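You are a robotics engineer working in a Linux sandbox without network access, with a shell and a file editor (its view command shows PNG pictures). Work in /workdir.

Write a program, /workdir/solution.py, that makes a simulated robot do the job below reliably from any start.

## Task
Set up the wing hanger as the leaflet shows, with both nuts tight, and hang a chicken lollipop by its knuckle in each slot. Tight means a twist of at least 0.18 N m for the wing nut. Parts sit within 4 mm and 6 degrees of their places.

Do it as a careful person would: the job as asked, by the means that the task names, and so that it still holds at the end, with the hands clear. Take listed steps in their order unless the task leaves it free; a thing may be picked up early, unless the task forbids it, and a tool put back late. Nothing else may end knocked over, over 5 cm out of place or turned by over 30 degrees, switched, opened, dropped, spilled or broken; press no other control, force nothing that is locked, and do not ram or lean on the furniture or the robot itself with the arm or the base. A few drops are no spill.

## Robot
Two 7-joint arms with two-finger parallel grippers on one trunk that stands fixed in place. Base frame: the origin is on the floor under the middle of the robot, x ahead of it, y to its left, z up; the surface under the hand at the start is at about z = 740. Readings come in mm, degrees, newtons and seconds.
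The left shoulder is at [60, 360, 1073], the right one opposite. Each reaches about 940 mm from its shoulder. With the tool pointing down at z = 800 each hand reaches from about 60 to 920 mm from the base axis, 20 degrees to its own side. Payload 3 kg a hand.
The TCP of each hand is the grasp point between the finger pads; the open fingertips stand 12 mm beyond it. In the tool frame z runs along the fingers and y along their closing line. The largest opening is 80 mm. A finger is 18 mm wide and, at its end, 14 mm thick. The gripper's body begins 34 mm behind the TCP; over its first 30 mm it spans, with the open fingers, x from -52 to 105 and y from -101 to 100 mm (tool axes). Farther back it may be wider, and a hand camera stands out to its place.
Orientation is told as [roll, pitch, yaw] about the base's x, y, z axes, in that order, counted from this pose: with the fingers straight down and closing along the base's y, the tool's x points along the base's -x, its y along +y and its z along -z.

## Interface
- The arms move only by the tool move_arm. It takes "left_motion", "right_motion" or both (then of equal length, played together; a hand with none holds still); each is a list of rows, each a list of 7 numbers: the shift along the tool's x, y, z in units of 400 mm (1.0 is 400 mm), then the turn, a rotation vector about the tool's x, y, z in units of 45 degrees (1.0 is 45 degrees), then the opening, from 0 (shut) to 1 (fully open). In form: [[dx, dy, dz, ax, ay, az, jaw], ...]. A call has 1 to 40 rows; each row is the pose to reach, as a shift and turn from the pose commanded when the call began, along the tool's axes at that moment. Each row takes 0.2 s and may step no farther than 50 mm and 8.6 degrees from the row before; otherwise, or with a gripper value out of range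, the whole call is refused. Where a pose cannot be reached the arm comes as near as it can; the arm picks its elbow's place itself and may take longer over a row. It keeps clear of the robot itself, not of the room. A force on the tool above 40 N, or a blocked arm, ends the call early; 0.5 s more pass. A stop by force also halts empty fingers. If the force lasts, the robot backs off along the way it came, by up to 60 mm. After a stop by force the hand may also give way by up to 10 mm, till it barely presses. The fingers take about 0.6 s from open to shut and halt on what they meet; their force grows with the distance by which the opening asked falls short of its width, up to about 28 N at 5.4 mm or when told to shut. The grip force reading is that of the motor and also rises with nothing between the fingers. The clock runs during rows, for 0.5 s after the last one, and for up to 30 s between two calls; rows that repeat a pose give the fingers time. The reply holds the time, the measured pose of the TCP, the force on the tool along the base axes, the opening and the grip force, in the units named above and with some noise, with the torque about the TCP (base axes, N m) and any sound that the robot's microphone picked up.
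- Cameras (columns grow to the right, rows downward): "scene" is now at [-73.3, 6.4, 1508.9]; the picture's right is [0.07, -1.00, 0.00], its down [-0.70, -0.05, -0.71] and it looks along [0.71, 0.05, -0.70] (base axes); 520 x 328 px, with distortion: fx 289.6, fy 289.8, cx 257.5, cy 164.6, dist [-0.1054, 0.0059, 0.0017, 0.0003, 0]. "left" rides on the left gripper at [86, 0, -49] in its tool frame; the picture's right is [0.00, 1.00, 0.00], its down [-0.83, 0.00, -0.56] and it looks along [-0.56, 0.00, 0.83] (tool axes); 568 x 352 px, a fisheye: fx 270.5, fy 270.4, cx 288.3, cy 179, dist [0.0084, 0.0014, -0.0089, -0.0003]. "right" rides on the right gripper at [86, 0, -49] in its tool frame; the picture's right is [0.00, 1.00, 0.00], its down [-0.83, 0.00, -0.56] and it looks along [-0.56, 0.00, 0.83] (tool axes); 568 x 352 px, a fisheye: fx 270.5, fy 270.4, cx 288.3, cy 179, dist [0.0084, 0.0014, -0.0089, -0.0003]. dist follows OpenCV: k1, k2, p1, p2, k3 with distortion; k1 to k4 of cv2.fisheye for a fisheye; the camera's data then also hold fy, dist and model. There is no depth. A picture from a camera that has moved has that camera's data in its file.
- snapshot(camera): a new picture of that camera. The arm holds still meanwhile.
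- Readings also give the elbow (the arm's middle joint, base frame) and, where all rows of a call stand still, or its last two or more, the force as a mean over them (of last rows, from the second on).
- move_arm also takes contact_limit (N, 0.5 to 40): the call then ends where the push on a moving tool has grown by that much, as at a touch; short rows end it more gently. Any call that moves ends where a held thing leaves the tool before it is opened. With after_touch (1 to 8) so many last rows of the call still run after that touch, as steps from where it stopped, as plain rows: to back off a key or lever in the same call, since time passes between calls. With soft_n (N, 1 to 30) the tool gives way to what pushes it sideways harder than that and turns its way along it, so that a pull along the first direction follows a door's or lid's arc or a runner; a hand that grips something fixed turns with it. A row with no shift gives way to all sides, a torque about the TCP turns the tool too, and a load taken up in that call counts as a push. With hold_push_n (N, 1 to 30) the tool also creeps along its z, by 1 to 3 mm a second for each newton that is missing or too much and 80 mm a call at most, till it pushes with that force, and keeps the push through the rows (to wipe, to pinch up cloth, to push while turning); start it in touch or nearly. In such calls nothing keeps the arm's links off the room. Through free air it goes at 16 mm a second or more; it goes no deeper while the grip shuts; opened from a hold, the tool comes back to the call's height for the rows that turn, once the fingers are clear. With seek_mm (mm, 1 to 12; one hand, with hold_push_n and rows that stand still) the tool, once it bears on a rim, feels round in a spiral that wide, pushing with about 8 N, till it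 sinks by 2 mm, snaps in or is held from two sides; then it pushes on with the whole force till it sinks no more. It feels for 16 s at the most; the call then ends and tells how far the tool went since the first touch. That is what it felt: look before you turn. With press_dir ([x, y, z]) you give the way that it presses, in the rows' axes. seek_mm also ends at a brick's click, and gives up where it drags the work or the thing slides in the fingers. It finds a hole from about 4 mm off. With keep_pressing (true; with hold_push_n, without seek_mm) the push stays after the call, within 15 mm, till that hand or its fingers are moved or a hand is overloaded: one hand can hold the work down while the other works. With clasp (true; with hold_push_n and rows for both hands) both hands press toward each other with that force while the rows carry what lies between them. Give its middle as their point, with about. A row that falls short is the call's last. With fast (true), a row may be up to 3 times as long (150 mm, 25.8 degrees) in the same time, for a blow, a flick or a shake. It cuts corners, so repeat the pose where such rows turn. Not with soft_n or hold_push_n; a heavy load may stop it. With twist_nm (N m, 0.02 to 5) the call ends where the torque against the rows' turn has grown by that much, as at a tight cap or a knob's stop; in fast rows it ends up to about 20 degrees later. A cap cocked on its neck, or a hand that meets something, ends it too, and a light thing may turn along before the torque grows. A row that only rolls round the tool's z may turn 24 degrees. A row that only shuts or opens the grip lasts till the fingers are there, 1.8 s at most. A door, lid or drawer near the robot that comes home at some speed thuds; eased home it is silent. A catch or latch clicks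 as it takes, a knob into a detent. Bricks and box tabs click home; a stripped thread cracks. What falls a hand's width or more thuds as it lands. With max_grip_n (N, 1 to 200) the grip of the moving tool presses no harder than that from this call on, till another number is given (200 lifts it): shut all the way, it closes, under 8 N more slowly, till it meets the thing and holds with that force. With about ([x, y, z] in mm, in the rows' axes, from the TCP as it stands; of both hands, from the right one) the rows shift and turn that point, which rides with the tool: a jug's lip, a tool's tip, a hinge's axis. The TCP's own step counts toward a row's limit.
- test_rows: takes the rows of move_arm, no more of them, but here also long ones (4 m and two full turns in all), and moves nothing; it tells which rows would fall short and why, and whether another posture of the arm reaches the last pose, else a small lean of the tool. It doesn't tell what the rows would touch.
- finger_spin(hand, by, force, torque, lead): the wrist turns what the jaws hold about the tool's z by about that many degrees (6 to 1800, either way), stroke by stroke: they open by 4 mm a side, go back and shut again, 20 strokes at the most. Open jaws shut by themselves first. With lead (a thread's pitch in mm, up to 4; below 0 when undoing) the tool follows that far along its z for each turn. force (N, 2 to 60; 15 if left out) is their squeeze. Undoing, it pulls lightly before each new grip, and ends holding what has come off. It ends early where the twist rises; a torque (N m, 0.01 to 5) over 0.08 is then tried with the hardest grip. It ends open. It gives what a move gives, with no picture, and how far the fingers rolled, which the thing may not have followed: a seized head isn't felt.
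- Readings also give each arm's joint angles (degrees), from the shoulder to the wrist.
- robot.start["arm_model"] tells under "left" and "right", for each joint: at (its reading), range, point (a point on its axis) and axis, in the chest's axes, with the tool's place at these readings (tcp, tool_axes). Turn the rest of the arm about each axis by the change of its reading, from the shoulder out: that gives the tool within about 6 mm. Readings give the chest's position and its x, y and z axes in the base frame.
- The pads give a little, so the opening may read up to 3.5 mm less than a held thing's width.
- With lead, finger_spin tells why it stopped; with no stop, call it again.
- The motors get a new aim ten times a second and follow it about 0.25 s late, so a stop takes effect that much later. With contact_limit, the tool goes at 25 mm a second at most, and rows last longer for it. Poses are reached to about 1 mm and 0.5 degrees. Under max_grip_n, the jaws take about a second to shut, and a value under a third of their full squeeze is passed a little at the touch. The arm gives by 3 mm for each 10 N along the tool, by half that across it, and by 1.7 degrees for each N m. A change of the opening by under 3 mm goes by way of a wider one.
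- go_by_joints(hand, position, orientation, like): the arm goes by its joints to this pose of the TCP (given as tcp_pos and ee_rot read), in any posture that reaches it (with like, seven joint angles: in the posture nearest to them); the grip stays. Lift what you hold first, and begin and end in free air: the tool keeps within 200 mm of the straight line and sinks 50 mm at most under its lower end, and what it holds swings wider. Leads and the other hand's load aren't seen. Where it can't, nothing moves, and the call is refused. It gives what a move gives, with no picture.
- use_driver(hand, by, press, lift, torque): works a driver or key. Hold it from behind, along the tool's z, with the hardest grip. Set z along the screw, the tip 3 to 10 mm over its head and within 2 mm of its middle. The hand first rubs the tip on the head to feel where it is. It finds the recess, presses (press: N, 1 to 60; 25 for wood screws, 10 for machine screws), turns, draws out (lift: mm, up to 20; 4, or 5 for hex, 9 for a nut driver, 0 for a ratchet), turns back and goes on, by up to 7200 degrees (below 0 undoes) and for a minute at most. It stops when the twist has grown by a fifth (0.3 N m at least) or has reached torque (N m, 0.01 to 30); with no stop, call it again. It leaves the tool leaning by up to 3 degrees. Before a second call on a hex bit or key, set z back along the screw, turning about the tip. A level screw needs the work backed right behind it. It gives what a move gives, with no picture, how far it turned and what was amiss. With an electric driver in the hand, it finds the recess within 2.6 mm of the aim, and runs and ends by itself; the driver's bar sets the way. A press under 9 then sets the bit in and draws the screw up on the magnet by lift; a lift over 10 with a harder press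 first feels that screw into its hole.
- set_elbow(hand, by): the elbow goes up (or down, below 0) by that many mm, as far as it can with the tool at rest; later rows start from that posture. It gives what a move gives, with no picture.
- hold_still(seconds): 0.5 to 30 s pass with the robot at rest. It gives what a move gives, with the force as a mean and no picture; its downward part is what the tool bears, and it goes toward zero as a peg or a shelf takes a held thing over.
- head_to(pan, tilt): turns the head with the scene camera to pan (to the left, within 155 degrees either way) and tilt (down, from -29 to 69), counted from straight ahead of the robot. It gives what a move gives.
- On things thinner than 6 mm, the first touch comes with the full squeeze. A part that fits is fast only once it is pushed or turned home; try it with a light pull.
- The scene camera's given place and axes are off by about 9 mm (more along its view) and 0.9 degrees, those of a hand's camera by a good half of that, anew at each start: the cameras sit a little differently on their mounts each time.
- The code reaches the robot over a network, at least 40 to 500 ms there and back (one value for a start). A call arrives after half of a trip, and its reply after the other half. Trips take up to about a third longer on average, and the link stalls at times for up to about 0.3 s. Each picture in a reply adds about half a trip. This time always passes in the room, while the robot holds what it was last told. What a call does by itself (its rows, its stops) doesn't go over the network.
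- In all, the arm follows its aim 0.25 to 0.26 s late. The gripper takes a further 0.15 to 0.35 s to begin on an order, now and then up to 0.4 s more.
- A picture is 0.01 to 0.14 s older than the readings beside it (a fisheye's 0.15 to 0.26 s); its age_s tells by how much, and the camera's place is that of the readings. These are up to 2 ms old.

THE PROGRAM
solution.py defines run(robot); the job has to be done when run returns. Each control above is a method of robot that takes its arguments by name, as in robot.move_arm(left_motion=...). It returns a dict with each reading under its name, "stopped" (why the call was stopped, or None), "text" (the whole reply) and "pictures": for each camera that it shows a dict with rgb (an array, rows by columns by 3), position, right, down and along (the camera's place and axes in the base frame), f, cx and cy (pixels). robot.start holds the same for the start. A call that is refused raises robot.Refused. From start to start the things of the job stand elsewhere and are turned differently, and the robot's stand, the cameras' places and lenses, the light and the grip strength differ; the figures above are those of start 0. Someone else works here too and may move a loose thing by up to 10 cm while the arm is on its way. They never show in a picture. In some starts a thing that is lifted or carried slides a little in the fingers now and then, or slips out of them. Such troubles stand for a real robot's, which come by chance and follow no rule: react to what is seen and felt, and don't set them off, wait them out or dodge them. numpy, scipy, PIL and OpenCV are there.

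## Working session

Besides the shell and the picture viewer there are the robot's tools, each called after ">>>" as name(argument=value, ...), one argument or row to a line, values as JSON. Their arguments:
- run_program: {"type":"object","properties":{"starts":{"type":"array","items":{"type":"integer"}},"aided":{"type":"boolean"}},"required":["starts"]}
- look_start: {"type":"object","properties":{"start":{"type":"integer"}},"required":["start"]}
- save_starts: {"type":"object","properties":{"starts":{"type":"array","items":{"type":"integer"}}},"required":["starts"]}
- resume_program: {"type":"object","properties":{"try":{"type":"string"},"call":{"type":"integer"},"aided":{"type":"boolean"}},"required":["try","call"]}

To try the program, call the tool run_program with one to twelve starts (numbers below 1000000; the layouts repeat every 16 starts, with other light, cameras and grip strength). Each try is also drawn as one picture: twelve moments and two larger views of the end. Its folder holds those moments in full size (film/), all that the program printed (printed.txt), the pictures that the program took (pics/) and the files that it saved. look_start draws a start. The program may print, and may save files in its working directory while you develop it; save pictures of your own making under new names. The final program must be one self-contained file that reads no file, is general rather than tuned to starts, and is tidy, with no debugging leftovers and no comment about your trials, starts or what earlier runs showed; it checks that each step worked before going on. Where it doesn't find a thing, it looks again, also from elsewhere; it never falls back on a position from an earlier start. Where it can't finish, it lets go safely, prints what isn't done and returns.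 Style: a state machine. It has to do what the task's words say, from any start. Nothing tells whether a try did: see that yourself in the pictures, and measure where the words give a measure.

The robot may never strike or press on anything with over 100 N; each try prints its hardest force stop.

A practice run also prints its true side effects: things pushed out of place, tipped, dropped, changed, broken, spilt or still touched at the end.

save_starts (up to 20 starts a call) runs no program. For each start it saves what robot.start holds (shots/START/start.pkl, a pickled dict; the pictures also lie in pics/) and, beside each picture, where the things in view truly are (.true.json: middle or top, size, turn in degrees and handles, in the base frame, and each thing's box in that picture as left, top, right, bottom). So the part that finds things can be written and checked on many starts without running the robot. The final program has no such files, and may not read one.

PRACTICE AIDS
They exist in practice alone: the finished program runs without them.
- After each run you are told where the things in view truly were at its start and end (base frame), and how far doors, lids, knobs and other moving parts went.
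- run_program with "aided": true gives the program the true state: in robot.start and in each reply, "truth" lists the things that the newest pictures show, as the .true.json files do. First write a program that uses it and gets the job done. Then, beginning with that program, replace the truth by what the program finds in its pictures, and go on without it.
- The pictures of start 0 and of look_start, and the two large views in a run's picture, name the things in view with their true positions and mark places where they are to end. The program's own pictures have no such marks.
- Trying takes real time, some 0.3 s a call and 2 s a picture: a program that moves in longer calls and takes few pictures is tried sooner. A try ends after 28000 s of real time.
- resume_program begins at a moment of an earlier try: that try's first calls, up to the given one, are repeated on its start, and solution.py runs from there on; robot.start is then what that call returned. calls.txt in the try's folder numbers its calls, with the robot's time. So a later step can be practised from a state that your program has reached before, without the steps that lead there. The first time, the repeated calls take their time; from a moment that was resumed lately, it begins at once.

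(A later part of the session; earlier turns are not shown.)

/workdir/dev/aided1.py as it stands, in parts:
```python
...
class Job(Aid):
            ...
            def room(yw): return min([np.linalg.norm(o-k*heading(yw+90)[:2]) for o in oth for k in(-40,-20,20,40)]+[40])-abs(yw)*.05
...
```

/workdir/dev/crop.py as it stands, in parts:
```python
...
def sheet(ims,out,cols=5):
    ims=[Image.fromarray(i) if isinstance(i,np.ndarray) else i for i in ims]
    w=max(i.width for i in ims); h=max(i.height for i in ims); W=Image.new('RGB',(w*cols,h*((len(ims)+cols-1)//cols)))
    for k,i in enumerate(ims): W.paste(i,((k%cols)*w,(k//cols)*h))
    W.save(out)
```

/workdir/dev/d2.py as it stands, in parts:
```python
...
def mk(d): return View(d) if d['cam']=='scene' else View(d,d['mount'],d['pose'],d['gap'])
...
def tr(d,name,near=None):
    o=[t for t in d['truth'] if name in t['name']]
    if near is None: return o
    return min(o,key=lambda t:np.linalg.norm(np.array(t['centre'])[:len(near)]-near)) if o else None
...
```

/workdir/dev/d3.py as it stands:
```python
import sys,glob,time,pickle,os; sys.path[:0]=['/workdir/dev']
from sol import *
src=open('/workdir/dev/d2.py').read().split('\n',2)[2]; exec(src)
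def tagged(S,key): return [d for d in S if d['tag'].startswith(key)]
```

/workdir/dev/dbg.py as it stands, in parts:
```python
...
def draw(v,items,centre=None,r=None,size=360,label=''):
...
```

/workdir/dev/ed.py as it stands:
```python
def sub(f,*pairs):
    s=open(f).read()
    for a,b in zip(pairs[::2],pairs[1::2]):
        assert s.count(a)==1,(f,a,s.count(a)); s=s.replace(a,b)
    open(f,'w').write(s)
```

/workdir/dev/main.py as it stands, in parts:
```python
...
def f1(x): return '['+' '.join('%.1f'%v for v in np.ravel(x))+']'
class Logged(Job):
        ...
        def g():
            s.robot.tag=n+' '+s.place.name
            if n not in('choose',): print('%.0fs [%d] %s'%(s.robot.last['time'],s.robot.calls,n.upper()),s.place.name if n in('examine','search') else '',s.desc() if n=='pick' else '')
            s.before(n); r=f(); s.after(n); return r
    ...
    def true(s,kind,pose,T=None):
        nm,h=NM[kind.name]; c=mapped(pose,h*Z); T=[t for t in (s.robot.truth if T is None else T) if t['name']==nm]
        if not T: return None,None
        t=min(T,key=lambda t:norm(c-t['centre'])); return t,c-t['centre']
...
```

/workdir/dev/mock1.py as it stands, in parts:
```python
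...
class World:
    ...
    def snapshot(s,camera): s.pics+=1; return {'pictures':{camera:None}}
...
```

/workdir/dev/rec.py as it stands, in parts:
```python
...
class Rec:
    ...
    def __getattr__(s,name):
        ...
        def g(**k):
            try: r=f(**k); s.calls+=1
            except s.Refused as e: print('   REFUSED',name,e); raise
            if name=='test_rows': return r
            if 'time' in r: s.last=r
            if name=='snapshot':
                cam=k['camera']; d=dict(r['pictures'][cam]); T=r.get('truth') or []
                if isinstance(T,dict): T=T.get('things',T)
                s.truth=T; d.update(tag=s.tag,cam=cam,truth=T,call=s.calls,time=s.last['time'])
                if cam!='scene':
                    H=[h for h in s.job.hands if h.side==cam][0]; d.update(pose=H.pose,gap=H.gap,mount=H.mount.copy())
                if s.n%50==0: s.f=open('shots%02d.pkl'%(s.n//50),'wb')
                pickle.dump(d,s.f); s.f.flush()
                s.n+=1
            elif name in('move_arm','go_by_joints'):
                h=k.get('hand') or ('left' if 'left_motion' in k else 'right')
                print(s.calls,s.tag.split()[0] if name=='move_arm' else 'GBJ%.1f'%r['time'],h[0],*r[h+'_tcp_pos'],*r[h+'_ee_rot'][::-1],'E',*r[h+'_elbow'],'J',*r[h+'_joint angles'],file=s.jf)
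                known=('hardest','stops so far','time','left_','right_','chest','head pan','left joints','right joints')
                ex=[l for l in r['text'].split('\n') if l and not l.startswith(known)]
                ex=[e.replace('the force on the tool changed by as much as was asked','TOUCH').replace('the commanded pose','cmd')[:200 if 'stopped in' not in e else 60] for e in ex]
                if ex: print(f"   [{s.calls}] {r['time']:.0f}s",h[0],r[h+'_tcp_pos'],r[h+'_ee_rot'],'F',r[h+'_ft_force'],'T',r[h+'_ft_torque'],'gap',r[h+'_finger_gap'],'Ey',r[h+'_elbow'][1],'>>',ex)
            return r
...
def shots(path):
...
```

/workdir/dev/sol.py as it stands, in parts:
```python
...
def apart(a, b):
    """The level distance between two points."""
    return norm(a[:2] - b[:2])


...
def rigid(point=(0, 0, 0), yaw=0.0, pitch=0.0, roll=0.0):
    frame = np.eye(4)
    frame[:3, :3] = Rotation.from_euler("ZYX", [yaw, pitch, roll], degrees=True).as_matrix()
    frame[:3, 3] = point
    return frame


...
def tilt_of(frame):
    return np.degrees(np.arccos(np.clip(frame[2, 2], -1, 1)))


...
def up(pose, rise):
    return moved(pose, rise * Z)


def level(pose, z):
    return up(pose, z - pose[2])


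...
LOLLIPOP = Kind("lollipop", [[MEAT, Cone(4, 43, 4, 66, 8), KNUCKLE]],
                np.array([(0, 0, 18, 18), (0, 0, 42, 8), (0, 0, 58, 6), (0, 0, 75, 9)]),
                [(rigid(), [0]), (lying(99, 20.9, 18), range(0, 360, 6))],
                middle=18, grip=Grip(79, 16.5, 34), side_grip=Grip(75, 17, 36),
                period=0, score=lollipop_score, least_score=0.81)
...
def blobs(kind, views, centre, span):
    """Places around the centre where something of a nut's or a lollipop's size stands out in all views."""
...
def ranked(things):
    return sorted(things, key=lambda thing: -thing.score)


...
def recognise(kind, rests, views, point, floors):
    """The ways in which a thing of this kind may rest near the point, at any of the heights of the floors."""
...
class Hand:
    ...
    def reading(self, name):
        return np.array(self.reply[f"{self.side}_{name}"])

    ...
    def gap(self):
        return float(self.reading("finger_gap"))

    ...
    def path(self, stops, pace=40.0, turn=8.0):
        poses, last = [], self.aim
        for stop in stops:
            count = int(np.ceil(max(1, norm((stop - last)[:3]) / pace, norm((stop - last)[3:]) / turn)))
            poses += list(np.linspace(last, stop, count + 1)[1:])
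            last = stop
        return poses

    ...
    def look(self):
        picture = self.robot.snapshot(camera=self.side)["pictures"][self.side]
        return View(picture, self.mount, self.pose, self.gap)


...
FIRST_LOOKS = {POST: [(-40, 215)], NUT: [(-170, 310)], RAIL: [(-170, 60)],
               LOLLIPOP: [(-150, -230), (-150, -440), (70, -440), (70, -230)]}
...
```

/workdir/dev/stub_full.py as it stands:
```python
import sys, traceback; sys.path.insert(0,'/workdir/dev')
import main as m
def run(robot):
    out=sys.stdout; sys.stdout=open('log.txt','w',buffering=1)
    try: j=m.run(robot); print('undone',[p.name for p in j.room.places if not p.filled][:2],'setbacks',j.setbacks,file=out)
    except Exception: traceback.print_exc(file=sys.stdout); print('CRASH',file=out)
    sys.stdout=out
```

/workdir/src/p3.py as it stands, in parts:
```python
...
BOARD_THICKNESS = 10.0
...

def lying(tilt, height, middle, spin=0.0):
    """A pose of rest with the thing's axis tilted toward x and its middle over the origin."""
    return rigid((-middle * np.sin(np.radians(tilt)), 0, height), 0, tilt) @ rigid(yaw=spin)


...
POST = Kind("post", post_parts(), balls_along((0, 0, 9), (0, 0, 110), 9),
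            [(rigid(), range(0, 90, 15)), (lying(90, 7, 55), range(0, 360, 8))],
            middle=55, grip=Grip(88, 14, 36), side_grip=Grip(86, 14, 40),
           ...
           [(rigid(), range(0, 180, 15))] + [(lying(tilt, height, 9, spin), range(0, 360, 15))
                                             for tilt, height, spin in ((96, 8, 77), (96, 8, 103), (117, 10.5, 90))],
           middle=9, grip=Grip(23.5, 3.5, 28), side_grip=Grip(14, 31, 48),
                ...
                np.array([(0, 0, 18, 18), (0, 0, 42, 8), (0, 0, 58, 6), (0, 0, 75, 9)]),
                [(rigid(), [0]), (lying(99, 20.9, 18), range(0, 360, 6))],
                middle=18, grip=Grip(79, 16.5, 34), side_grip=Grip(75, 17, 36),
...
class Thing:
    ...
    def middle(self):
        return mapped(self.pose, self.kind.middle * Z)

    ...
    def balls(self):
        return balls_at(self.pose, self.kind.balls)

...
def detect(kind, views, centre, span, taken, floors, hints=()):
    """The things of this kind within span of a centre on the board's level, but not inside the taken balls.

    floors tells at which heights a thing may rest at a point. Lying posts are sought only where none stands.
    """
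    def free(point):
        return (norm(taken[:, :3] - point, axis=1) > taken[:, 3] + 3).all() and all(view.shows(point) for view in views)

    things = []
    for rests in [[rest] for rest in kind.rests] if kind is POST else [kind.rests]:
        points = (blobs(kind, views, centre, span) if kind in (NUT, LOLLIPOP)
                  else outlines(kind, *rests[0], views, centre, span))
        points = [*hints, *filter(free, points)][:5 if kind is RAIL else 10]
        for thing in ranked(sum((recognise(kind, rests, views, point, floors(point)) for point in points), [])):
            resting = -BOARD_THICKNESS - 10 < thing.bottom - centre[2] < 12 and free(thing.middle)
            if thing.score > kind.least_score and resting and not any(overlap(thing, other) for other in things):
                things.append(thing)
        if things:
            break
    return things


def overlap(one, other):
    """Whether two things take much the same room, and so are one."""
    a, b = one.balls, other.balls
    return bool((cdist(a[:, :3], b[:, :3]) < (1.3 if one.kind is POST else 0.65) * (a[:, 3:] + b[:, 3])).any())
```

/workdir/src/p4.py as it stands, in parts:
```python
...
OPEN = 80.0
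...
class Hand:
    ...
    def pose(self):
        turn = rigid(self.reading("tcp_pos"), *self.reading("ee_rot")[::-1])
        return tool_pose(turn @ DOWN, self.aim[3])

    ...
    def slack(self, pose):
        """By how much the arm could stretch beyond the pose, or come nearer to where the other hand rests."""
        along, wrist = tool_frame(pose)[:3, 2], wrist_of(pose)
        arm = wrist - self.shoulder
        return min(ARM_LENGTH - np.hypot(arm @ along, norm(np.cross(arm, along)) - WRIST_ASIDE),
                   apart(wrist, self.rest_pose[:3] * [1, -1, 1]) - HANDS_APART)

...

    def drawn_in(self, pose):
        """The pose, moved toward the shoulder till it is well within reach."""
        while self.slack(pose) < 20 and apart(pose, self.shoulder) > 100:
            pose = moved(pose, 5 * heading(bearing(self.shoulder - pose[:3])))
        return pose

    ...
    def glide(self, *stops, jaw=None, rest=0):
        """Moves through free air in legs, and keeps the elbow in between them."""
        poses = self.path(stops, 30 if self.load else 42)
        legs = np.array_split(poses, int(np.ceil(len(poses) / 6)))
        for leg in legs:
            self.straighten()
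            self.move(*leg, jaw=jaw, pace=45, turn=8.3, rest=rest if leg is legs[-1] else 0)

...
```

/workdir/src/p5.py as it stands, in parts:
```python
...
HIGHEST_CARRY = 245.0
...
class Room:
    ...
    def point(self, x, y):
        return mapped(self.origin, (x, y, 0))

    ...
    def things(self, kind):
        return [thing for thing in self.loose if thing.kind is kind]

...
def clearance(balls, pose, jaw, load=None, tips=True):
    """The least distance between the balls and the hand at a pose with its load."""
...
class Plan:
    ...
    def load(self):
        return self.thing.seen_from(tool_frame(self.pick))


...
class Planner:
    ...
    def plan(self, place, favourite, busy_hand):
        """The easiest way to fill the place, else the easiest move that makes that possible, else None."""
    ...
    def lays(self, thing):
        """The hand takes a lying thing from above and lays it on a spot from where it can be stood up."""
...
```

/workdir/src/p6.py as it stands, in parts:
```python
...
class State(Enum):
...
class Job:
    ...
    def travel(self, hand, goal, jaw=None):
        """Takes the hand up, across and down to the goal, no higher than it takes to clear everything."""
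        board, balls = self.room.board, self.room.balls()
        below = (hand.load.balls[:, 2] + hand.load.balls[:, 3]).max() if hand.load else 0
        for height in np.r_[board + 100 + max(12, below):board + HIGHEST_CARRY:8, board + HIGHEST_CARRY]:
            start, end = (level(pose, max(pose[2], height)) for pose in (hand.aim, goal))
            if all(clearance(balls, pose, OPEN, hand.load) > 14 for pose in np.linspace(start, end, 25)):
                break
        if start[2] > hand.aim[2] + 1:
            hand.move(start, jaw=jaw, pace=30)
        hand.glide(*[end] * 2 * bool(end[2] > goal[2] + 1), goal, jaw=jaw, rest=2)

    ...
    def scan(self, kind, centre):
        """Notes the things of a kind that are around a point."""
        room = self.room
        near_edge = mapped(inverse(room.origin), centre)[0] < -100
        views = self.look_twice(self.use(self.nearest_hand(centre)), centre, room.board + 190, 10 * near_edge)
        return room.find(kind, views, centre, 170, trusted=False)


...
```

```bash
cd /workdir; sed -n '646,659p' runs/024_start52/calls.txt | tr '\n' ';'; echo; awk '$1>=646 && $1<=659' runs/024_start52/joints.txt | cut -c1-70; awk '$1>=608 && $1<=614' runs/024_start50/joints.txt | cut -c1-70;  awk '$1>=645 && $1<=649' runs/024_start50/joints.txt | cut -c1-70
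cat > solution.py <<'E'
def run(robot):
    r=robot.start
    for k in range(16):
        print(r['time'],r['right_tcp_pos'],r['right_finger_gap'],r['right_finger_force'],r.get('stopped'))
        if k%5==0: robot.snapshot(camera='right')
        r=robot.hold_still(seconds=1.5)
E
```

```text
646 1101.6 s move_arm;647 1102.7 s move_arm;648 1103.7 s move_arm;649 1106.3 s move_arm;650 1108.2 s move_arm;651 1110.1 s move_arm;652 1111.7 s move_arm;653 1113.0 s move_arm;654 1114.0 s go_by_joints;655 1115.8 s move_arm;656 1117.5 s move_arm;657 1119.1 s move_arm;658 1121.9 s move_arm;659 1122.9 s move_arm;
646 pick r 599.9 -532.1 819.5 89.6 0.0 0.0 E 259.7 -447.1 1316.7 J -26
647 pick r 600.9 -531.1 819.5 89.6 0.0 0.0 E 260.9 -448.5 1320.4 J -26
648 pick r 600.0 -531.8 819.3 89.6 0.0 0.0 E 260.9 -448.5 1320.4 J -26
649 pick r 599.9 -530.8 770.8 89.6 -0.1 0.0 E 285.2 -457.3 1289.0 J -2
650 pick r 600.1 -531.6 760.6 89.6 0.0 0.0 E 288.9 -457.1 1285.4 J -25
651 pick r 600.0 -531.6 760.7 89.6 0.0 0.0 E 291.9 -458.9 1283.3 J -25
652 pick r 600.2 -531.2 818.3 89.6 -0.1 0.0 E 260.0 -444.8 1317.0 J -2
653 set_down r 600.4 -531.7 873.0 89.6 -0.1 0.0 E 230.3 -436.3 1341.5 
654 GBJ1114.0 r 599.2 -532.3 872.5 89.5 0.0 0.0 E 233.4 -422.5 1340.6 
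655 set_down r 594.7 -354.6 872.2 58.1 0.2 0.1 E 225.5 -364.1 1356.6 J
656 set_down r 592.2 -207.0 872.7 32.1 0.0 0.2 E 234.6 -318.0 1344.2 J
657 set_down r 589.0 -60.7 872.5 5.7 0.0 0.2 E 248.5 -258.9 1320.2 J 2
658 set_down r 588.9 -30.1 796.6 0.4 -0.2 0.3 E 278.4 -232.1 1279.9 J 
659 recover r 588.9 -30.2 796.7 0.4 -0.2 0.3 E 278.4 -232.1 1279.9 J 2
608 pick r 483.2 24.9 769.9 -1.3 -19.8 0.1 E 210.2 -165.9 1289.4 J 58.
609 pick r 483.4 24.1 764.6 -1.3 -19.8 0.0 E 212.7 -159.4 1281.6 J 58.
610 pick r 483.5 24.1 764.6 -1.3 -19.8 0.1 E 212.7 -159.4 1281.6 J 58.
611 pick r 483.4 24.2 765.8 -1.3 -19.8 0.1 E 210.0 -162.3 1287.0 J 58.
612 pick r 483.0 23.1 823.0 -1.3 -19.7 0.0 E 192.9 -196.5 1322.7 J 56.
613 set_down r 482.4 24.2 896.9 -1.3 -19.7 0.0 E 168.3 -239.7 1357.8 J
614 recover r 482.5 24.3 896.9 -1.3 -19.8 0.1 E 168.3 -239.7 1357.8 J 
645 pick r 888.2 -443.6 770.4 33.7 -23.9 0.0 E 379.5 -421.4 1090.1 J -
646 pick r 887.6 -443.6 763.3 33.7 -23.8 0.0 E 379.8 -424.1 1086.0 J -
647 pick r 887.6 -443.7 763.3 33.7 -23.8 0.0 E 379.8 -424.1 1086.0 J -
648 pick r 888.4 -443.7 763.8 33.7 -24.2 0.1 E 379.8 -424.1 1086.0 J -
649 pick r 887.4 -444.1 821.4 33.6 -24.3 0.0 E 371.0 -426.5 1132.2 J -
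```

>>> resume_program(
  try="024_start52",
  call=652,
)

```text
start 52: the program ran to its end; ended at 1134 s after 20 calls; force stops 0; side effects: none; picture: runs/025_start52/film.png
truly, at the start (base frame, mm): hanger post middle [685.0, 125.0, 808.0], turned -90.0 degrees; hanger post middle [755.0, 125.0, 808.0], turned -90.0 degrees; slotted rail middle [580.0, -50.0, 761.0], turned -90.0 degrees; chicken lollipop middle [575.0, -389.0, 796.0], turned 99.0 degrees; chicken lollipop middle [599.0, -555.0, 754.0], turned -5.0 degrees; chicken lollipop middle [716.0, -401.0, 796.0], turned 0.0 degrees; chicken lollipop middle [771.0, -400.0, 796.0], turned -90.0 degrees; chicken lollipop middle [490.0, -309.0, 782.0], turned 28.0 degrees; chicken lollipop middle [637.0, -330.0, 796.0], turned -90.0 degrees; chicken lollipop middle [704.0, -330.0, 796.0], turned -90.0 degrees; chicken lollipop middle [771.0, -330.0, 796.0], turned -90.0 degrees; wing nut middle [538.0, 131.0, 760.0], turned -65.0 degrees; wing nut middle [583.0, 172.0, 760.0], turned 145.0 degrees; drip pan middle [730.0, -90.0, 766.0], turned -90.0 degrees; yellow prep board middle [670.0, -90.0, 755.0], turned -90.0 degrees; steel dish middle [670.0, -365.0, 756.0], turned -90.0 degrees
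truly, at the end (base frame, mm): hanger post middle [724.0, -194.0, 813.0], turned -92.0 degrees; hanger post middle [787.0, 59.0, 773.0], turned 4.0 degrees; slotted rail middle [732.0, -70.0, 832.0], turned -93.0 degrees; chicken lollipop middle [575.0, -389.0, 796.0], turned 99.0 degrees; chicken lollipop middle [599.0, -555.0, 754.0], turned -5.0 degrees; chicken lollipop middle [716.0, -401.0, 796.0], turned 0.0 degrees; chicken lollipop middle [771.0, -400.0, 796.0], turned -90.0 degrees; chicken lollipop middle [490.0, -309.0, 782.0], turned 27.0 degrees; chicken lollipop middle [637.0, -330.0, 796.0], turned -90.0 degrees; chicken lollipop middle [704.0, -330.0, 796.0], turned -90.0 degrees; chicken lollipop middle [771.0, -330.0, 796.0], turned -90.0 degrees; wing nut middle [555.0, 45.0, 760.0], turned -71.0 degrees; wing nut middle [725.0, -193.0, 872.0], turned 11.0 degrees; yellow prep board middle [670.0, -90.0, 755.0], turned -90.0 degrees; steel dish middle [670.0, -365.0, 756.0], turned -90.0 degrees; drip pan middle [729.0, -71.0, 766.0], turned -92.0 degrees
1099.7 [355.7, -220.2, 790.1] 0.0 35.2 None
1102.0 [355.7, -220.0, 789.9] 0.0 35.1 None
1104.1 [355.7, -220.1, 789.9] 0.0 35.1 None
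1106.2 [355.7, -220.1, 789.9] 0.0 35.1 None
1108.3 [355.7, -220.1, 789.9] 0.0 35.3 None
1110.5 [355.7, -220.1, 789.9] 0.0 35.3 None
1112.8 [355.7, -220.1, 789.9] 0.0 34.8 None
1114.9 [355.7, -220.0, 789.9] 0.0 34.4 None
1117.0 [355.7, -220.1, 789.9] 0.0 34.9 None
1119.1 [355.7, -220.1, 789.9] 0.0 34.4 None
1121.2 [355.7, -220.1, 789.9] 0.0 35.1 None
1123.5 [355.7, -220.1, 789.9] 0.0 34.8 None
1125.6 [355.7, -220.1, 789.9] 0.0 34.8 None
1127.8 [355.7, -220.1, 789.9] 0.0 35.1 None
1129.9 [355.7, -220.0, 789.9] 0.0 35.1 None
1132.0 [355.7, -220.1, 789.9] 0.0 35.0 None
```

```bash
cd /workdir; python3 - <<'E'
import sys; sys.path.insert(0,'dev')
from ed import sub
sub('dev/rec.py',"""*r[h+'_ee_rot'][::-1],'E',""","""*r[h+'_ee_rot'][::-1],'G',r[h+'_finger_gap'],r[h+'_finger_force'],'E',""")
E
cat dev/jt.sh; cat dev/part.py
```

```text
awk '{printf "%s %s %s  %.1f %.1f %.1f  %.1f %.1f %.1f  E %d %d %d J %d %d %d %d %d %d %d\n",$1,$2,$3,$4,$5,$6,$7,$8,$9,$11,$12,$13,$15,$16,$17,$18,$19,$20,$21}' $1/joints.txt
"""Dev-only partial tests: righting of lying lollipops, or forced drops of parts."""
import main; from main import *
class Part(Logged):
    mode=None; dropped=()
    def choose(s):
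        if s.mode is None:
            L=[t for t in s.room.things(LOLLIPOP) if not t.upright]; T=[t for t in s.robot.start['truth'] if 'lolli' in t['name'] and t['tilt']>20]
            s.mode='lolly' if L or T else 'drop'; print('MODE',s.mode,[(t['centre'],t['yaw']+90) for t in T])
        if s.mode=='drop':
            if s.room.places[3].plan or s.setbacks>12: return State.FINISH
            return super().choose()
        s.place=s.room.places[5]
        if s.setbacks>0: return State.FINISH
        if s.plan and s.plan.result and s.plan.result.upright and s.plan.result in s.room.loose:
            s.plan=Plan(0,s.plan.hand,s.plan.result,None,s.plan.put,s.plan.put); s.plan.grip=LOLLIPOP.grip; return State.EXAMINE
        L=[t for t in s.room.things(LOLLIPOP) if not t.upright]
        s.plan=min((p for t in L for p in s.planner.rightings(t)),default=None,key=lambda p:p.cost-30*(p.thing is s.examined))
        if s.plan is None: print('no plan',len(L),len(s.room.things(LOLLIPOP))); return State.FINISH
        return State.PICK if s.plan.thing is s.examined else State.EXAMINE
    def tighten(s): s.let_go(s.hand,44); return State.FINISH
    def pick(s):
        st=super().pick(); k=s.plan.thing.kind
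        if s.mode=='drop' and k not in s.dropped:
            s.dropped+=(k,); h=s.hand; g=int(s.room.pan[0,3]+s.room.pan[1,3]+5)//10%3
            if g==1: h.move(up(h.aim,40),moved(h.aim,(0,-30,70)))
            if g==2: h.move(level(h.aim,960)); h.move(level(0.5*(h.aim+s.plan.put),960))
            print('FORCED DROP',k.name,f1(h.pose)); h.grip(h.gap+10); h.grip(0); raise Setback('dropped')
        return st
```

```bash
cd /workdir; cat > dev/jt.sh <<'E'
awk '{printf "%s %s %s  %.1f %.1f %.1f  %.1f %.1f %.1f  G %.1f %.0f E %d %d %d J %d %d %d %d %d %d %d\n",$1,$2,$3,$4,$5,$6,$7,$8,$9,$11,$12,$14,$15,$16,$18,$19,$20,$21,$22,$23,$24}' $1/joints.txt
E
cat > dev/carry.py <<'E'
"""Dev-only: carries a lying lollipop to and fro by the meat and logs the gap."""
import main; from main import *
class Carry(Logged):
    n=0
    def survey(s):
        for z in FIRST_LOOKS[LOLLIPOP]: s.scan(LOLLIPOP,s.room.point(*z))
        return State.CHOOSE
    def choose(s):
        s.place=s.room.places[5]
        if s.n>=7 or s.setbacks>4: return State.FINISH
        L=[t for t in s.room.things(LOLLIPOP) if not t.upright]
        s.plan=min((p for t in L for p in s.planner.lays(t)),default=None,key=lambda p:p.cost-30*(p.thing is s.examined))
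        if s.plan is None: print('no plan',len(L)); return State.FINISH
        return State.PICK if s.plan.thing is s.examined else State.EXAMINE
    def set_down(s):
        s.n+=1; h=s.hand; p=s.plan; g=[h.gap]
        for q in (level(p.pick,900),level(p.put,900)): s.travel(h,q); g.append(h.gap)
        v=h.look(); t,e=s.true(LOLLIPOP,v.tool@h.load.pose)
        print('   gaps',f1(g),'force',h.reading('finger_force'),'in hand',f1(-e@v.tool[:3,:3]),t['tilt'])
        p.put=up(p.pick,1); p.result=p.thing
        return super().set_down()
E
sed 's/import main as m/import main as m, carry/; s/m.run(robot)/m.run(robot,carry.Carry)/' dev/stub_full.py > solution.py; cat solution.py | head -5
```

```text
import sys, traceback; sys.path.insert(0,'/workdir/dev')
import main as m, carry
def run(robot):
    out=sys.stdout; sys.stdout=open('log.txt','w',buffering=1)
    try: j=m.run(robot,carry.Carry); print('undone',[p.name for p in j.room.places if not p.filled][:2],'setbacks',j.setbacks,file=out)
```

>>> run_program(
  starts=[50,52,61,44],
  aided=true,
)

```text
start 50: the program ran to its end; ended at 548 s after 302 calls; force stops 0; side effects: none; picture: runs/026_start50/film.png
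truly, at the start (base frame, mm): hanger post middle [635.0, 175.0, 808.0], turned -90.0 degrees; hanger post middle [705.0, 175.0, 808.0], turned -90.0 degrees; slotted rail middle [522.0, -42.0, 761.0], turned 86.0 degrees; chicken lollipop middle [501.0, -444.0, 782.0], turned -100.0 degrees; chicken lollipop middle [605.0, -512.0, 754.0], turned -36.0 degrees; chicken lollipop middle [654.0, -350.0, 796.0], turned -90.0 degrees; chicken lollipop middle [902.0, -427.0, 754.0], turned -38.0 degrees; chicken lollipop middle [520.0, -280.0, 796.0], turned -90.0 degrees; chicken lollipop middle [587.0, -280.0, 796.0], turned -90.0 degrees; chicken lollipop middle [648.0, -222.0, 792.0], turned -172.0 degrees; chicken lollipop middle [706.0, -283.0, 796.0], turned 172.0 degrees; wing nut middle [514.0, 159.0, 760.0], turned -160.0 degrees; wing nut middle [461.0, 263.0, 760.0], turned 24.0 degrees; steel dish middle [620.0, -315.0, 756.0], turned -90.0 degrees; yellow prep board middle [620.0, -40.0, 755.0], turned -90.0 degrees; drip pan middle [680.0, -40.0, 766.0], turned -90.0 degrees
truly, at the end (base frame, mm): hanger post middle [635.0, 175.0, 808.0], turned -90.0 degrees; hanger post middle [705.0, 175.0, 808.0], turned -90.0 degrees; slotted rail middle [522.0, -42.0, 761.0], turned 86.0 degrees; chicken lollipop middle [501.0, -444.0, 782.0], turned -100.0 degrees; chicken lollipop middle [591.0, -504.0, 754.0], turned -168.0 degrees; chicken lollipop middle [654.0, -350.0, 796.0], turned -90.0 degrees; chicken lollipop middle [902.0, -427.0, 754.0], turned -38.0 degrees; chicken lollipop middle [520.0, -280.0, 796.0], turned -90.0 degrees; chicken lollipop middle [587.0, -280.0, 796.0], turned -90.0 degrees; chicken lollipop middle [648.0, -222.0, 792.0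], turned -172.0 degrees; chicken lollipop middle [706.0, -283.0, 796.0], turned 172.0 degrees; wing nut middle [514.0, 159.0, 760.0], turned -160.0 degrees; wing nut middle [461.0, 263.0, 760.0], turned 24.0 degrees; steel dish middle [620.0, -315.0, 756.0], turned -90.0 degrees
undone ['the right post', 'the left post'] setbacks 0

start 52: the program ran to its end; ended at 493 s after 306 calls; force stops 0; side effects: none; picture: runs/026_start52/film.png
truly, at the start (base frame, mm): hanger post middle [685.0, 125.0, 808.0], turned -90.0 degrees; hanger post middle [755.0, 125.0, 808.0], turned -90.0 degrees; slotted rail middle [580.0, -50.0, 761.0], turned -90.0 degrees; chicken lollipop middle [575.0, -389.0, 796.0], turned 99.0 degrees; chicken lollipop middle [599.0, -555.0, 754.0], turned -5.0 degrees; chicken lollipop middle [716.0, -401.0, 796.0], turned 0.0 degrees; chicken lollipop middle [771.0, -400.0, 796.0], turned -90.0 degrees; chicken lollipop middle [490.0, -309.0, 782.0], turned 28.0 degrees; chicken lollipop middle [637.0, -330.0, 796.0], turned -90.0 degrees; chicken lollipop middle [704.0, -330.0, 796.0], turned -90.0 degrees; chicken lollipop middle [771.0, -330.0, 796.0], turned -90.0 degrees; wing nut middle [538.0, 131.0, 760.0], turned -65.0 degrees; wing nut middle [583.0, 172.0, 760.0], turned 145.0 degrees; drip pan middle [730.0, -90.0, 766.0], turned -90.0 degrees; yellow prep board middle [670.0, -90.0, 755.0], turned -90.0 degrees; steel dish middle [670.0, -365.0, 756.0], turned -90.0 degrees
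truly, at the end (base frame, mm): hanger post middle [685.0, 125.0, 808.0], turned -90.0 degrees; hanger post middle [755.0, 125.0, 808.0], turned -90.0 degrees; slotted rail middle [580.0, -50.0, 761.0], turned -90.0 degrees; chicken lollipop middle [575.0, -389.0, 796.0], turned 99.0 degrees; chicken lollipop middle [599.0, -548.0, 754.0], turned 1.0 degrees; chicken lollipop middle [716.0, -401.0, 796.0], turned 0.0 degrees; chicken lollipop middle [771.0, -400.0, 796.0], turned -90.0 degrees; chicken lollipop middle [490.0, -309.0, 782.0], turned 28.0 degrees; chicken lollipop middle [637.0, -330.0, 796.0], turned -90.0 degrees; chicken lollipop middle [704.0, -330.0, 796.0], turned -90.0 degrees; chicken lollipop middle [771.0, -330.0, 796.0], turned -90.0 degrees; wing nut middle [538.0, 131.0, 760.0], turned -65.0 degrees; wing nut middle [583.0, 172.0, 760.0], turned 145.0 degrees; steel dish middle [670.0, -365.0, 756.0], turned -90.0 degrees
undone ['the right post', 'the left post'] setbacks 0

start 61: the program ran to its end; ended at 487 s after 304 calls; force stops 0; side effects: none; picture: runs/026_start61/film.png
truly, at the start (base frame, mm): hanger post middle [685.0, 175.0, 808.0], turned -90.0 degrees; hanger post middle [755.0, 175.0, 808.0], turned -90.0 degrees; slotted rail middle [580.0, 0.0, 761.0], turned -90.0 degrees; chicken lollipop middle [573.0, -370.0, 796.0], turned 146.0 degrees; chicken lollipop middle [573.0, -519.0, 754.0], turned -20.0 degrees; chicken lollipop middle [678.0, -410.0, 792.0], turned -55.0 degrees; chicken lollipop middle [778.0, -418.0, 792.0], turned -87.0 degrees; chicken lollipop middle [570.0, -280.0, 796.0], turned -90.0 degrees; chicken lollipop middle [636.0, -305.0, 796.0], turned -178.0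 degrees; chicken lollipop middle [695.0, -344.0, 796.0], turned 106.0 degrees; chicken lollipop middle [788.0, -298.0, 796.0], turned -111.0 degrees; wing nut middle [559.0, 170.0, 760.0], turned -152.0 degrees; wing nut middle [619.0, 301.0, 760.0], turned 35.0 degrees; steel dish middle [670.0, -315.0, 756.0], turned -90.0 degrees; yellow prep board middle [670.0, -40.0, 755.0], turned -90.0 degrees; drip pan middle [730.0, -40.0, 766.0], turned -90.0 degrees
truly, at the end (base frame, mm): hanger post middle [685.0, 175.0, 808.0], turned -90.0 degrees; hanger post middle [755.0, 175.0, 808.0], turned -90.0 degrees; slotted rail middle [580.0, 0.0, 761.0], turned -90.0 degrees; chicken lollipop middle [573.0, -370.0, 796.0], turned 146.0 degrees; chicken lollipop middle [570.0, -518.0, 754.0], turned -17.0 degrees; chicken lollipop middle [678.0, -410.0, 792.0], turned -55.0 degrees; chicken lollipop middle [778.0, -418.0, 792.0], turned -87.0 degrees; chicken lollipop middle [570.0, -280.0, 796.0], turned -90.0 degrees; chicken lollipop middle [636.0, -305.0, 796.0], turned -178.0 degrees; chicken lollipop middle [695.0, -344.0, 796.0], turned 106.0 degrees; chicken lollipop middle [788.0, -298.0, 796.0], turned -111.0 degrees; wing nut middle [559.0, 170.0, 760.0], turned -152.0 degrees; wing nut middle [619.0, 301.0, 760.0], turned 35.0 degrees; steel dish middle [670.0, -315.0, 756.0], turned -90.0 degrees
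undone ['the right post', 'the left post'] setbacks 0

start 44: the program ran to its end; ended at 517 s after 343 calls; force stops 0; side effects: none; picture: runs/026_start44/film.png
truly, at the start (base frame, mm): hanger post middle [535.0, 225.0, 808.0], turned -90.0 degrees; hanger post middle [605.0, 225.0, 808.0], turned -90.0 degrees; slotted rail middle [430.0, 50.0, 761.0], turned -90.0 degrees; chicken lollipop middle [428.0, -282.0, 796.0], turned 95.0 degrees; chicken lollipop middle [487.0, -300.0, 796.0], turned -90.0 degrees; chicken lollipop middle [554.0, -300.0, 796.0], turned -90.0 degrees; chicken lollipop middle [544.0, -427.0, 754.0], turned -158.0 degrees; chicken lollipop middle [397.0, -146.0, 792.0], turned -119.0 degrees; chicken lollipop middle [475.0, -149.0, 792.0], turned -49.0 degrees; chicken lollipop middle [541.0, -247.0, 796.0], turned -17.0 degrees; chicken lollipop middle [633.0, -248.0, 796.0], turned -167.0 degrees; wing nut middle [388.0, 258.0, 760.0], turned -74.0 degrees; wing nut middle [350.0, 363.0, 750.0], turned 124.0 degrees; steel dish middle [520.0, -265.0, 756.0], turned -90.0 degrees; leaflet middle [812.0, 99.0, 873.0], turned -93.0 degrees; brown drumette middle [670.0, -438.0, 758.0], turned -176.0 degrees
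truly, at the end (base frame, mm): hanger post middle [535.0, 225.0, 808.0], turned -90.0 degrees; hanger post middle [605.0, 225.0, 808.0], turned -90.0 degrees; slotted rail middle [430.0, 50.0, 761.0], turned -90.0 degrees; chicken lollipop middle [428.0, -282.0, 796.0], turned 95.0 degrees; chicken lollipop middle [487.0, -300.0, 796.0], turned -90.0 degrees; chicken lollipop middle [554.0, -300.0, 796.0], turned -90.0 degrees; chicken lollipop middle [541.0, -426.0, 754.0], turned -165.0 degrees; chicken lollipop middle [397.0, -146.0, 792.0], turned -119.0 degrees; chicken lollipop middle [475.0, -149.0, 792.0], turned -49.0 degrees; chicken lollipop middle [541.0, -247.0, 796.0], turned -17.0 degrees; chicken lollipop middle [633.0, -248.0, 796.0], turned -167.0 degrees; wing nut middle [388.0, 258.0, 760.0], turned -74.0 degrees; wing nut middle [350.0, 363.0, 750.0], turned 124.0 degrees; steel dish middle [520.0, -265.0, 756.0], turned -90.0 degrees; yellow drumette middle [670.0, -499.0, 759.0], turned -2.0 degrees; brown drumette middle [670.0, -438.0, 758.0], turned -176.0 degrees
undone ['the right post', 'the left post'] setbacks 0
```

```bash
cd /workdir; for f in runs/026*/log.txt; do echo $f; grep "gaps\|PICK" $f | cut -c1-120 | sed 's/.*PICK  right lay//; s/ > .*//' | paste - -; done
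```

```text
runs/026_start44/log.txt
 [537.5 -404.8 760.8 109.8 0.0 0.0]	   gaps [33.9 33.9 33.9] force 42.1 in hand [0.9 0.7 -0.6] 98
 [540.8 -404.8 761.1 107.3 0.0 0.0]	   gaps [34.1 34.1 34.1] force 41.9 in hand [1.0 -0.1 -1.1] 99
 [532.8 -408.1 763.6 111.8 0.0 0.0]	   gaps [33.8 33.8 33.8] force 42.2 in hand [-0.4 0.5 0.4] 98
 [537.4 -406.9 761.3 109.4 0.0 0.0]	   gaps [34.0 34.0 34.2] force 41.7 in hand [1.1 0.5 -2.1] 99
 [542.6 -405.0 760.3 106.1 0.0 0.0]	   gaps [34.0 34.0 34.0] force 41.7 in hand [-0.2 0.3 -2.1] 99
 [543.9 -403.8 761.3 105.1 0.0 0.0]	   gaps [34.1 34.1 34.1] force 42.1 in hand [1.3 0.5 0.2] 99
 [537.5 -405.8 760.2 106.7 0.0 0.0]	   gaps [34.2 34.2 33.8] force 41.1 in hand [-0.8 -0.1 -0.9] 100
runs/026_start50/log.txt
 [613.8 -490.6 761.8 68.7 0.0 0.0]	   gaps [34.2 34.2 34.2] force 25.4 in hand [0.9 0.9 -1.2] 98
 [612.0 -492.0 761.8 69.8 0.0 0.0]	   gaps [34.3 34.3 34.2] force 24.6 in hand [-0.8 -0.1 -1.5] 99
 [612.1 -490.3 761.6 71.7 0.0 0.0]	   gaps [34.2 34.2 34.2] force 24.3 in hand [1.8 0.7 -0.9] 98
 [613.7 -483.8 762.3 74.7 0.0 0.0]	   gaps [34.4 34.4 34.4] force 24.5 in hand [0.2 0.8 -1.0] 98
 [610.2 -482.7 762.3 76.4 0.0 0.0]	   gaps [34.3 34.3 34.3] force 25.1 in hand [0.1 0.4 -0.7] 99
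 [605.8 -480.1 761.0 77.4 0.0 20.0]	   gaps [34.4 34.4 34.3] force 25.1 in hand [1.6 -0.1 9.3] 101
 [600.7 -480.4 760.4 109.5 -12.0 0.0]	   gaps [35.9 35.9 35.5] force 24.5 in hand [0.4 3.1 -0.6] 101
runs/026_start52/log.txt
 [598.4 -532.8 763.1 90.2 0.0 0.0]	   gaps [34.3 34.3 34.3] force 44.8 in hand [0.9 0.0 -0.5] 98
 [598.1 -532.9 760.3 92.0 0.0 0.0]	   gaps [33.8 33.8 33.8] force 45.0 in hand [1.1 1.4 -2.1] 98
 [598.2 -530.5 759.8 91.7 0.0 0.0]	   gaps [33.8 33.8 33.8] force 45.5 in hand [0.1 0.6 -2.9] 98
 [598.2 -530.2 760.2 91.4 0.0 0.0]	   gaps [33.9 33.9 33.4] force 44.7 in hand [-3.9 -0.1 -1.7] 100
 [598.6 -526.1 760.3 93.0 0.0 0.0]	   gaps [34.0 34.0 34.0] force 44.8 in hand [1.3 1.6 -1.9] 98
 [599.0 -527.8 760.4 91.8 0.0 0.0]	   gaps [33.7 33.7 33.1] force 42.2 in hand [-4.0 -0.0 -2.6] 97
 [599.0 -523.7 761.2 93.9 0.0 0.0]	   gaps [33.9 33.8 33.8] force 44.9 in hand [0.8 0.1 -0.8] 98
runs/026_start61/log.txt
 [578.5 -497.7 764.0 74.5 0.0 0.0]	   gaps [33.9 33.9 33.9] force 21.2 in hand [-0.2 1.6 1.0] 98
 [578.4 -496.1 761.7 74.8 0.0 0.0]	   gaps [34.4 34.4 34.4] force 20.6 in hand [0.6 1.1 0.8] 99
 [578.5 -494.6 761.5 75.0 0.0 0.0]	   gaps [34.1 34.1 34.1] force 21.1 in hand [1.8 0.9 -0.8] 98
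 [578.4 -495.0 760.9 74.5 0.0 0.0]	   gaps [34.6 34.6 34.6] force 21.0 in hand [1.0 0.2 -0.4] 99
 [577.5 -495.3 762.4 76.2 0.0 0.0]	   gaps [34.6 34.6 34.6] force 21.3 in hand [0.4 1.0 0.1] 99
 [576.0 -495.4 762.6 75.3 0.0 0.0]	   gaps [34.5 34.5 34.5] force 21.1 in hand [0.2 0.2 1.0] 99
 [577.0 -494.4 760.9 76.8 0.0 0.0]	   gaps [34.3 34.3 34.3] force 21.4 in hand [1.0 1.7 -0.6] 99
```

```bash
cd /workdir; cat > dev/w1.py <<'E'
from d3 import *
S=shots('/workdir/runs/024_start50'); D=[d for d in S if d['call']>613 and d['tag'].startswith(('recover','search'))]
P=list(zip(D[::2],D[1::2])); ims=[]
for a,b in P[:13]:
    V=[mk(a),mk(b)]; c=(a['pose'][:3]+b['pose'][:3])/2+[18,0,0]; c[2]=750.4
    t0=time.time(); B=blobs(LOLLIPOP,V,c,170)
    for p in B:
        if apart(p,np.array([430,0]))<50 or apart(p,np.array([940,-470]))<50:
            R=ranked(recognise(LOLLIPOP,LOLLIPOP.rests,V,p,[750.4,740.4])); t=R[0]
            print(a['call'],c,p,'%.2f'%t.score,t.middle,tilt_of(t.pose),t.bottom,tr(a,'lolli',p[:2])['tilt'],'%.1fs'%(time.time()-t0))
            ims+=[draw(v,[(LOLLIPOP.shape,t.pose)],p,80,250) for v in V]
sheet(ims,'a.png',4)
E
python3 dev/w1.py
```

```text
626 [481.4  25.1 750.4] [430.4   1.1 764.4] 0.76 [429.3   4.4 768. ] 96.4278586236346 750.0367124543889 124 1.2s
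655 [ 848.  -437.9  750.4] [ 941.  -476.9  764.4] 0.99 [ 946.5 -478.4  757.8] 99.70232193393278 739.2035680404176 99 1.1s
683 [502.2 -83.  750.4] [430.2   1.  764.4] 0.94 [428.6   4.3 753. ] 106.12684114518508 728.1633629247838 124 1.1s
697 [502.8 137.1 750.4] [430.8   5.1 764.4] 0.73 [428.7   5.3 758.7] 97.68132574698744 740.7038700091325 124 1.1s
```

View /workdir/v/a.png

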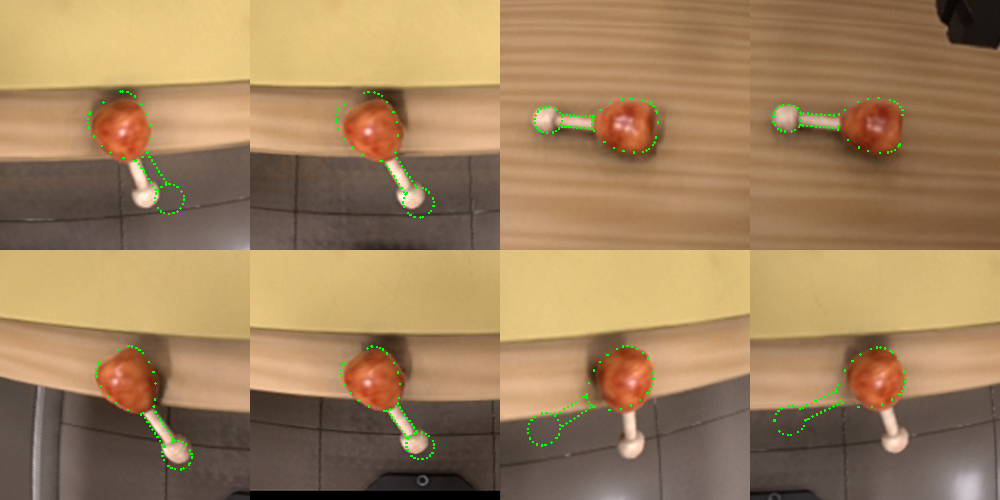

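```bash
cd /workdir; python3 - <<'E'
import sys; sys.path.insert(0,'dev')
from ed import sub
sub('src/p3.py','''def lying(tilt, height, middle, spin=0.0):
    """A pose of rest with the thing's axis tilted toward x and its middle over the origin."""
    return rigid((-middle * np.sin(np.radians(tilt)), 0, height), 0, tilt) @ rigid(yaw=spin)
''','''def lying(tilt, height, middle, spin=0.0):
    """A pose of rest with the thing's axis tilted toward x and its middle at a height over the origin."""
    return rigid(height * Z, 0, tilt) @ rigid(-middle * Z, spin)
''',
'(lying(90, 7, 55), range(0, 360, 8))','(lying(90, 7, 55), range(0, 360, 8))',
'((96, 8, 77), (96, 8, 103), (117, 10.5, 90))','((96, 7, 77), (96, 7, 103), (117, 6.4, 90))',
'''                [(rigid(), [0]), (lying(99, 20.9, 18), range(0, 360, 6))],''',
'''                [(rigid(), [0])] + [(lying(tilt, 18, 18), range(0, 360, step))
                                    for tilt, step in ((99, 6), (81, 9), (63, 10), (40, 15), (119, 9))],''',
'''            resting = -BOARD_THICKNESS - 10 < thing.bottom - centre[2] < 12 and free(thing.middle)
''','''            resting = thing.middle[2] > centre[2] - BOARD_THICKNESS - 3 and thing.bottom < centre[2] + 14
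''',
'''if thing.score > kind.least_score and resting and not any(overlap(thing, other) for other in things):
                things.append(thing)''','''if thing.score > kind.least_score and resting and free(thing.middle):
                things += [] if any(overlap(thing, other) for other in things) else [thing]''')
sub('src/p4.py','''    def drawn_in(self, pose):
        """The pose, moved toward the shoulder till it is well within reach."""
        while self.slack(pose) < 20 and''','''    def drawn_in(self, pose, slack=20):
        """The pose, moved toward the shoulder till it is within reach."""
        while self.slack(pose) < slack and''',
'''        poses = self.path(stops, 30 if self.load else 42)
''','''        poses = [self.drawn_in(pose, 3) for pose in self.path(stops, 30 if self.load else 42)]
''')
sub('src/p6.py','''        below = (hand.load.balls[:, 2] + hand.load.balls[:, 3]).max() if hand.load else 0
        for height in np.r_[board + 100 + max(12, below):board + HIGHEST_CARRY:8, board + HIGHEST_CARRY]:
            start, end = (level(pose, max(pose[2], height)) for pose in (hand.aim, goal))
            if all(clearance(balls, pose, OPEN, hand.load) > 14 for pose in np.linspace(start, end, 25)):
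                break
''','''        below = (hand.load.balls[:, 2] + hand.load.balls[:, 3]).max() if hand.load else 0
        least = 60 if hand.load and apart(hand.aim, goal) < 120 else 100 + max(12, below)
        for height in board + np.r_[least:HIGHEST_CARRY:8, HIGHEST_CARRY]:
            start, end = (level(pose, max(pose[2], height)) for pose in (hand.aim, goal))
            way = (hand.drawn_in(pose, 3) for pose in np.linspace(start, end, 25))
            if all(clearance(balls, pose, OPEN, hand.load) > 14 for pose in way):
                break
''')
E
grep -n "lying(" src/*.py dev/mock*.py; python3 -c "
import numpy as np
for t,h,m in ((90,7,55),(96,8,9),(117,10.5,9),(99,20.9,18)): print(h+m*np.cos(np.radians(t)))"; cat dev/mock1.py | head -50
```

```text
src/p3.py:65:def lying(tilt, height, middle, spin=0.0):
src/p3.py:137:            [(rigid(), range(0, 90, 15)), (lying(90, 7, 55), range(0, 360, 8))],
src/p3.py:147:           [(rigid(), range(0, 180, 15))] + [(lying(tilt, height, 9, spin), range(0, 360, 15))
src/p3.py:153:                [(rigid(), [0])] + [(lying(tilt, 18, 18), range(0, 360, step))
7.0000000000000036
7.059243830591118
6.41408550234408
18.084179629275845
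"""Logic test: kinematic robot, perception replaced by truth."""
import sys,pickle,json,glob,time; sys.path[:0]=['/workdir/dev']
import sol,kin; from sol import *
ARM={h:kin.Arm(h) for h in('left','right')}
np.set_printoptions(precision=0,suppress=True,linewidth=200)
K={'hanger post':(POST,58.5),'slotted rail':(RAIL,11),'wing nut':(NUT,10),'chicken lollipop':(LOLLIPOP,42)}
class World:
    class Refused(Exception): pass
    def __init__(s,k,spin=0,drop=None):
        s.start=pickle.load(open(f'/workdir/shots/{k}/start.pkl','rb')); s.r=dict(s.start); A={}; s.drop=drop; s.lifts=0
        for f in glob.glob(f'/workdir/shots/{k}/pics/*.true.json'):
            d=json.load(open(f))
            for t in (d if isinstance(d,list) else d.get('things',d)): A[tuple(t['centre'])]=t
        s.things=[]; s.pan=rigid(np.mean([t['centre'] for t in A.values() if 'post' in t['name']],0)+[10,-215,-58])
        for t in A.values():
            if t['name'] in K:
                kind,h=K[t['name']]; p=rigid(t['centre'],t['yaw']+(spin-90 if t['tilt']>20 else 0),t['tilt'] if t['tilt']>20 else 0)@rigid((0,0,-h)); s.things.append(Thing(kind,p,1))
        s.held={}; s.notes=[]; s.pics=s.calls=0; s.strokes=0; s.tq=0; s.minc=99; s.ey=(0,); s.lo=999; s.q={h:np.array(s.r[h+'_joint angles']) for h in ARM}; s.lim=(999,); s.gbj=[]
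    def go_by_joints(s,hand,position,orientation,like):
        F=tool_frame(at(position,*orientation[::-1])); A=ARM[hand]; q=A.step(np.array(like),F); q0=s.q[hand]; s.calls+=1
        s.gbj.append((s.calls,int(max(norm(A.fk(x)[0][:3,3]-F[:3,3]) for x in np.linspace(q0,q,7))),int(position[2]))); s.q[hand]=q; s.r=dict(s.r); s.r[hand+'_joint angles']=list(q); s.r['time']+=2; return s.r
    def head_to(s,**k): return s.r
    def snapshot(s,camera): s.pics+=1; return {'pictures':{camera:None}}
    def move_arm(s,**k):
        h='left' if 'left_motion' in k else 'right'; rows=np.array(k[h+'_motion']); assert 1<=len(rows)<=40; H=[x for x in s.job.hands if x.side==h][0]; s.calls+=1
        F=tool_frame(at(s.r[h+'_tcp_pos'],*s.r[h+'_ee_rot'][::-1])); L=F; stop=None; s.r=dict(s.r); yaw=H.aim[3]; jaw=rows[-1,6]*80; held=s.held.get(h)
        for r in rows:
            G=F@nudge(np.r_[r[:3]*400,r[3:6]*45]); D=inverse(L)@G; L=G; s.r['time']+=.2
            rv=Rotation.from_matrix(D[:3,:3]).as_rotvec(degrees=True); assert norm(D[:3,3])<=50 and (norm(rv)<=8.6 or norm(rv[:2])<.01 and norm(rv)<=24),(D,rv)
            p=tool_pose(G,yaw); yaw=p[3]
            s.q[h]=ARM[h].step(ARM[h].step(s.q[h],G@nudge(np.r_[-D[:3,3]/2,-rv/2]),n=1),G,n=1); P=ARM[h].fk(s.q[h])[1]; s.r[h+'_joint angles']=list(s.q[h]); s.r[h+'_elbow']=list(P[3])
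            m=np.minimum(s.q[h]-ARM[h].R[:,0],ARM[h].R[:,1]-s.q[h]); s.lim=min(s.lim,(int(m.min()),h[0],int(m.argmin())+1,s.calls))
            if h=='left': s.ey=max(s.ey,(int(P[3,1]),int(P[4,1]-s.pan[1,3]),s.calls,str(p))); s.lo=min(s.lo,int(P[3,1]))
            if H.slack(p)<0 or abs(H.winding(p))>158: s.notes.append('REACH %s %s %d %d'%(h,p,H.slack(p),H.winding(p)))
            if held: held[0].pose=G@held[1]
            if held and s.drop==s.lifts and p[2]>900:
                s.drop=None; t=held[0]; rest=t.kind.rests[-1][0]; t.pose=rigid((s.pan[0,3]-130,p[1],750),77)@rest; held=None; s.held[h]=None; s.r[h+'_finger_gap']=0; stop='the held thing left the tool'; break
            o=[t.balls for t in s.things if not(held and t is held[0]) and not (s.job.plan and apart(t.middle,p)<70 and t.kind is s.job.plan.thing.kind and min(norm(t.balls[:,:3]-p[:3],axis=1))<25 or apart(t.middle,p)<10)]
            c=clearance(np.vstack(o),p,max(jaw,s.r[h+'_finger_gap'] if held else 0),tips=p[2]<850)
            if c<0: s.notes.append('HIT %s %s %d'%(h,p,c))
            if 'contact_limit' in k and D[2,3]!=0 and G[2,3]<F[2,3]-1:
                if held:
                    t=held[0]; q=t.pose[:3,3]-s.pan[:3,3]; floor={POST:4,RAIL:104,NUT:114,LOLLIPOP:40}[t.kind] if abs(q[0])<35 and abs(q[1])<130 else None
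                    if (q[2]<=floor if floor else t.bottom<=750): stop='touch'; break
            if 'twist_nm' in k and s.strokes>12: stop='twist'; break
        s.r[h+'_ft_torque']=[0,0,0]
        if 'twist_nm' in k and held: s.strokes+=1; held[0].pose[2,3]=max(858,held[0].pose[2,3]-.5); held[1]=inverse(G)@held[0].pose; s.tq=.1
        elif held and s.strokes>12: s.tq+=.025; s.r[h+'_ft_torque']=[0,0,s.tq]
        if jaw==0 and not held and not stop and H.jaw>0:
            t=min(s.things,key=lambda t:min(norm(t.balls[:,:3]-p[:3],axis=1)-t.balls[:,3])); ok=min(norm(t.balls[:,:3]-p[:3],axis=1)-t.balls[:,3])<9
```

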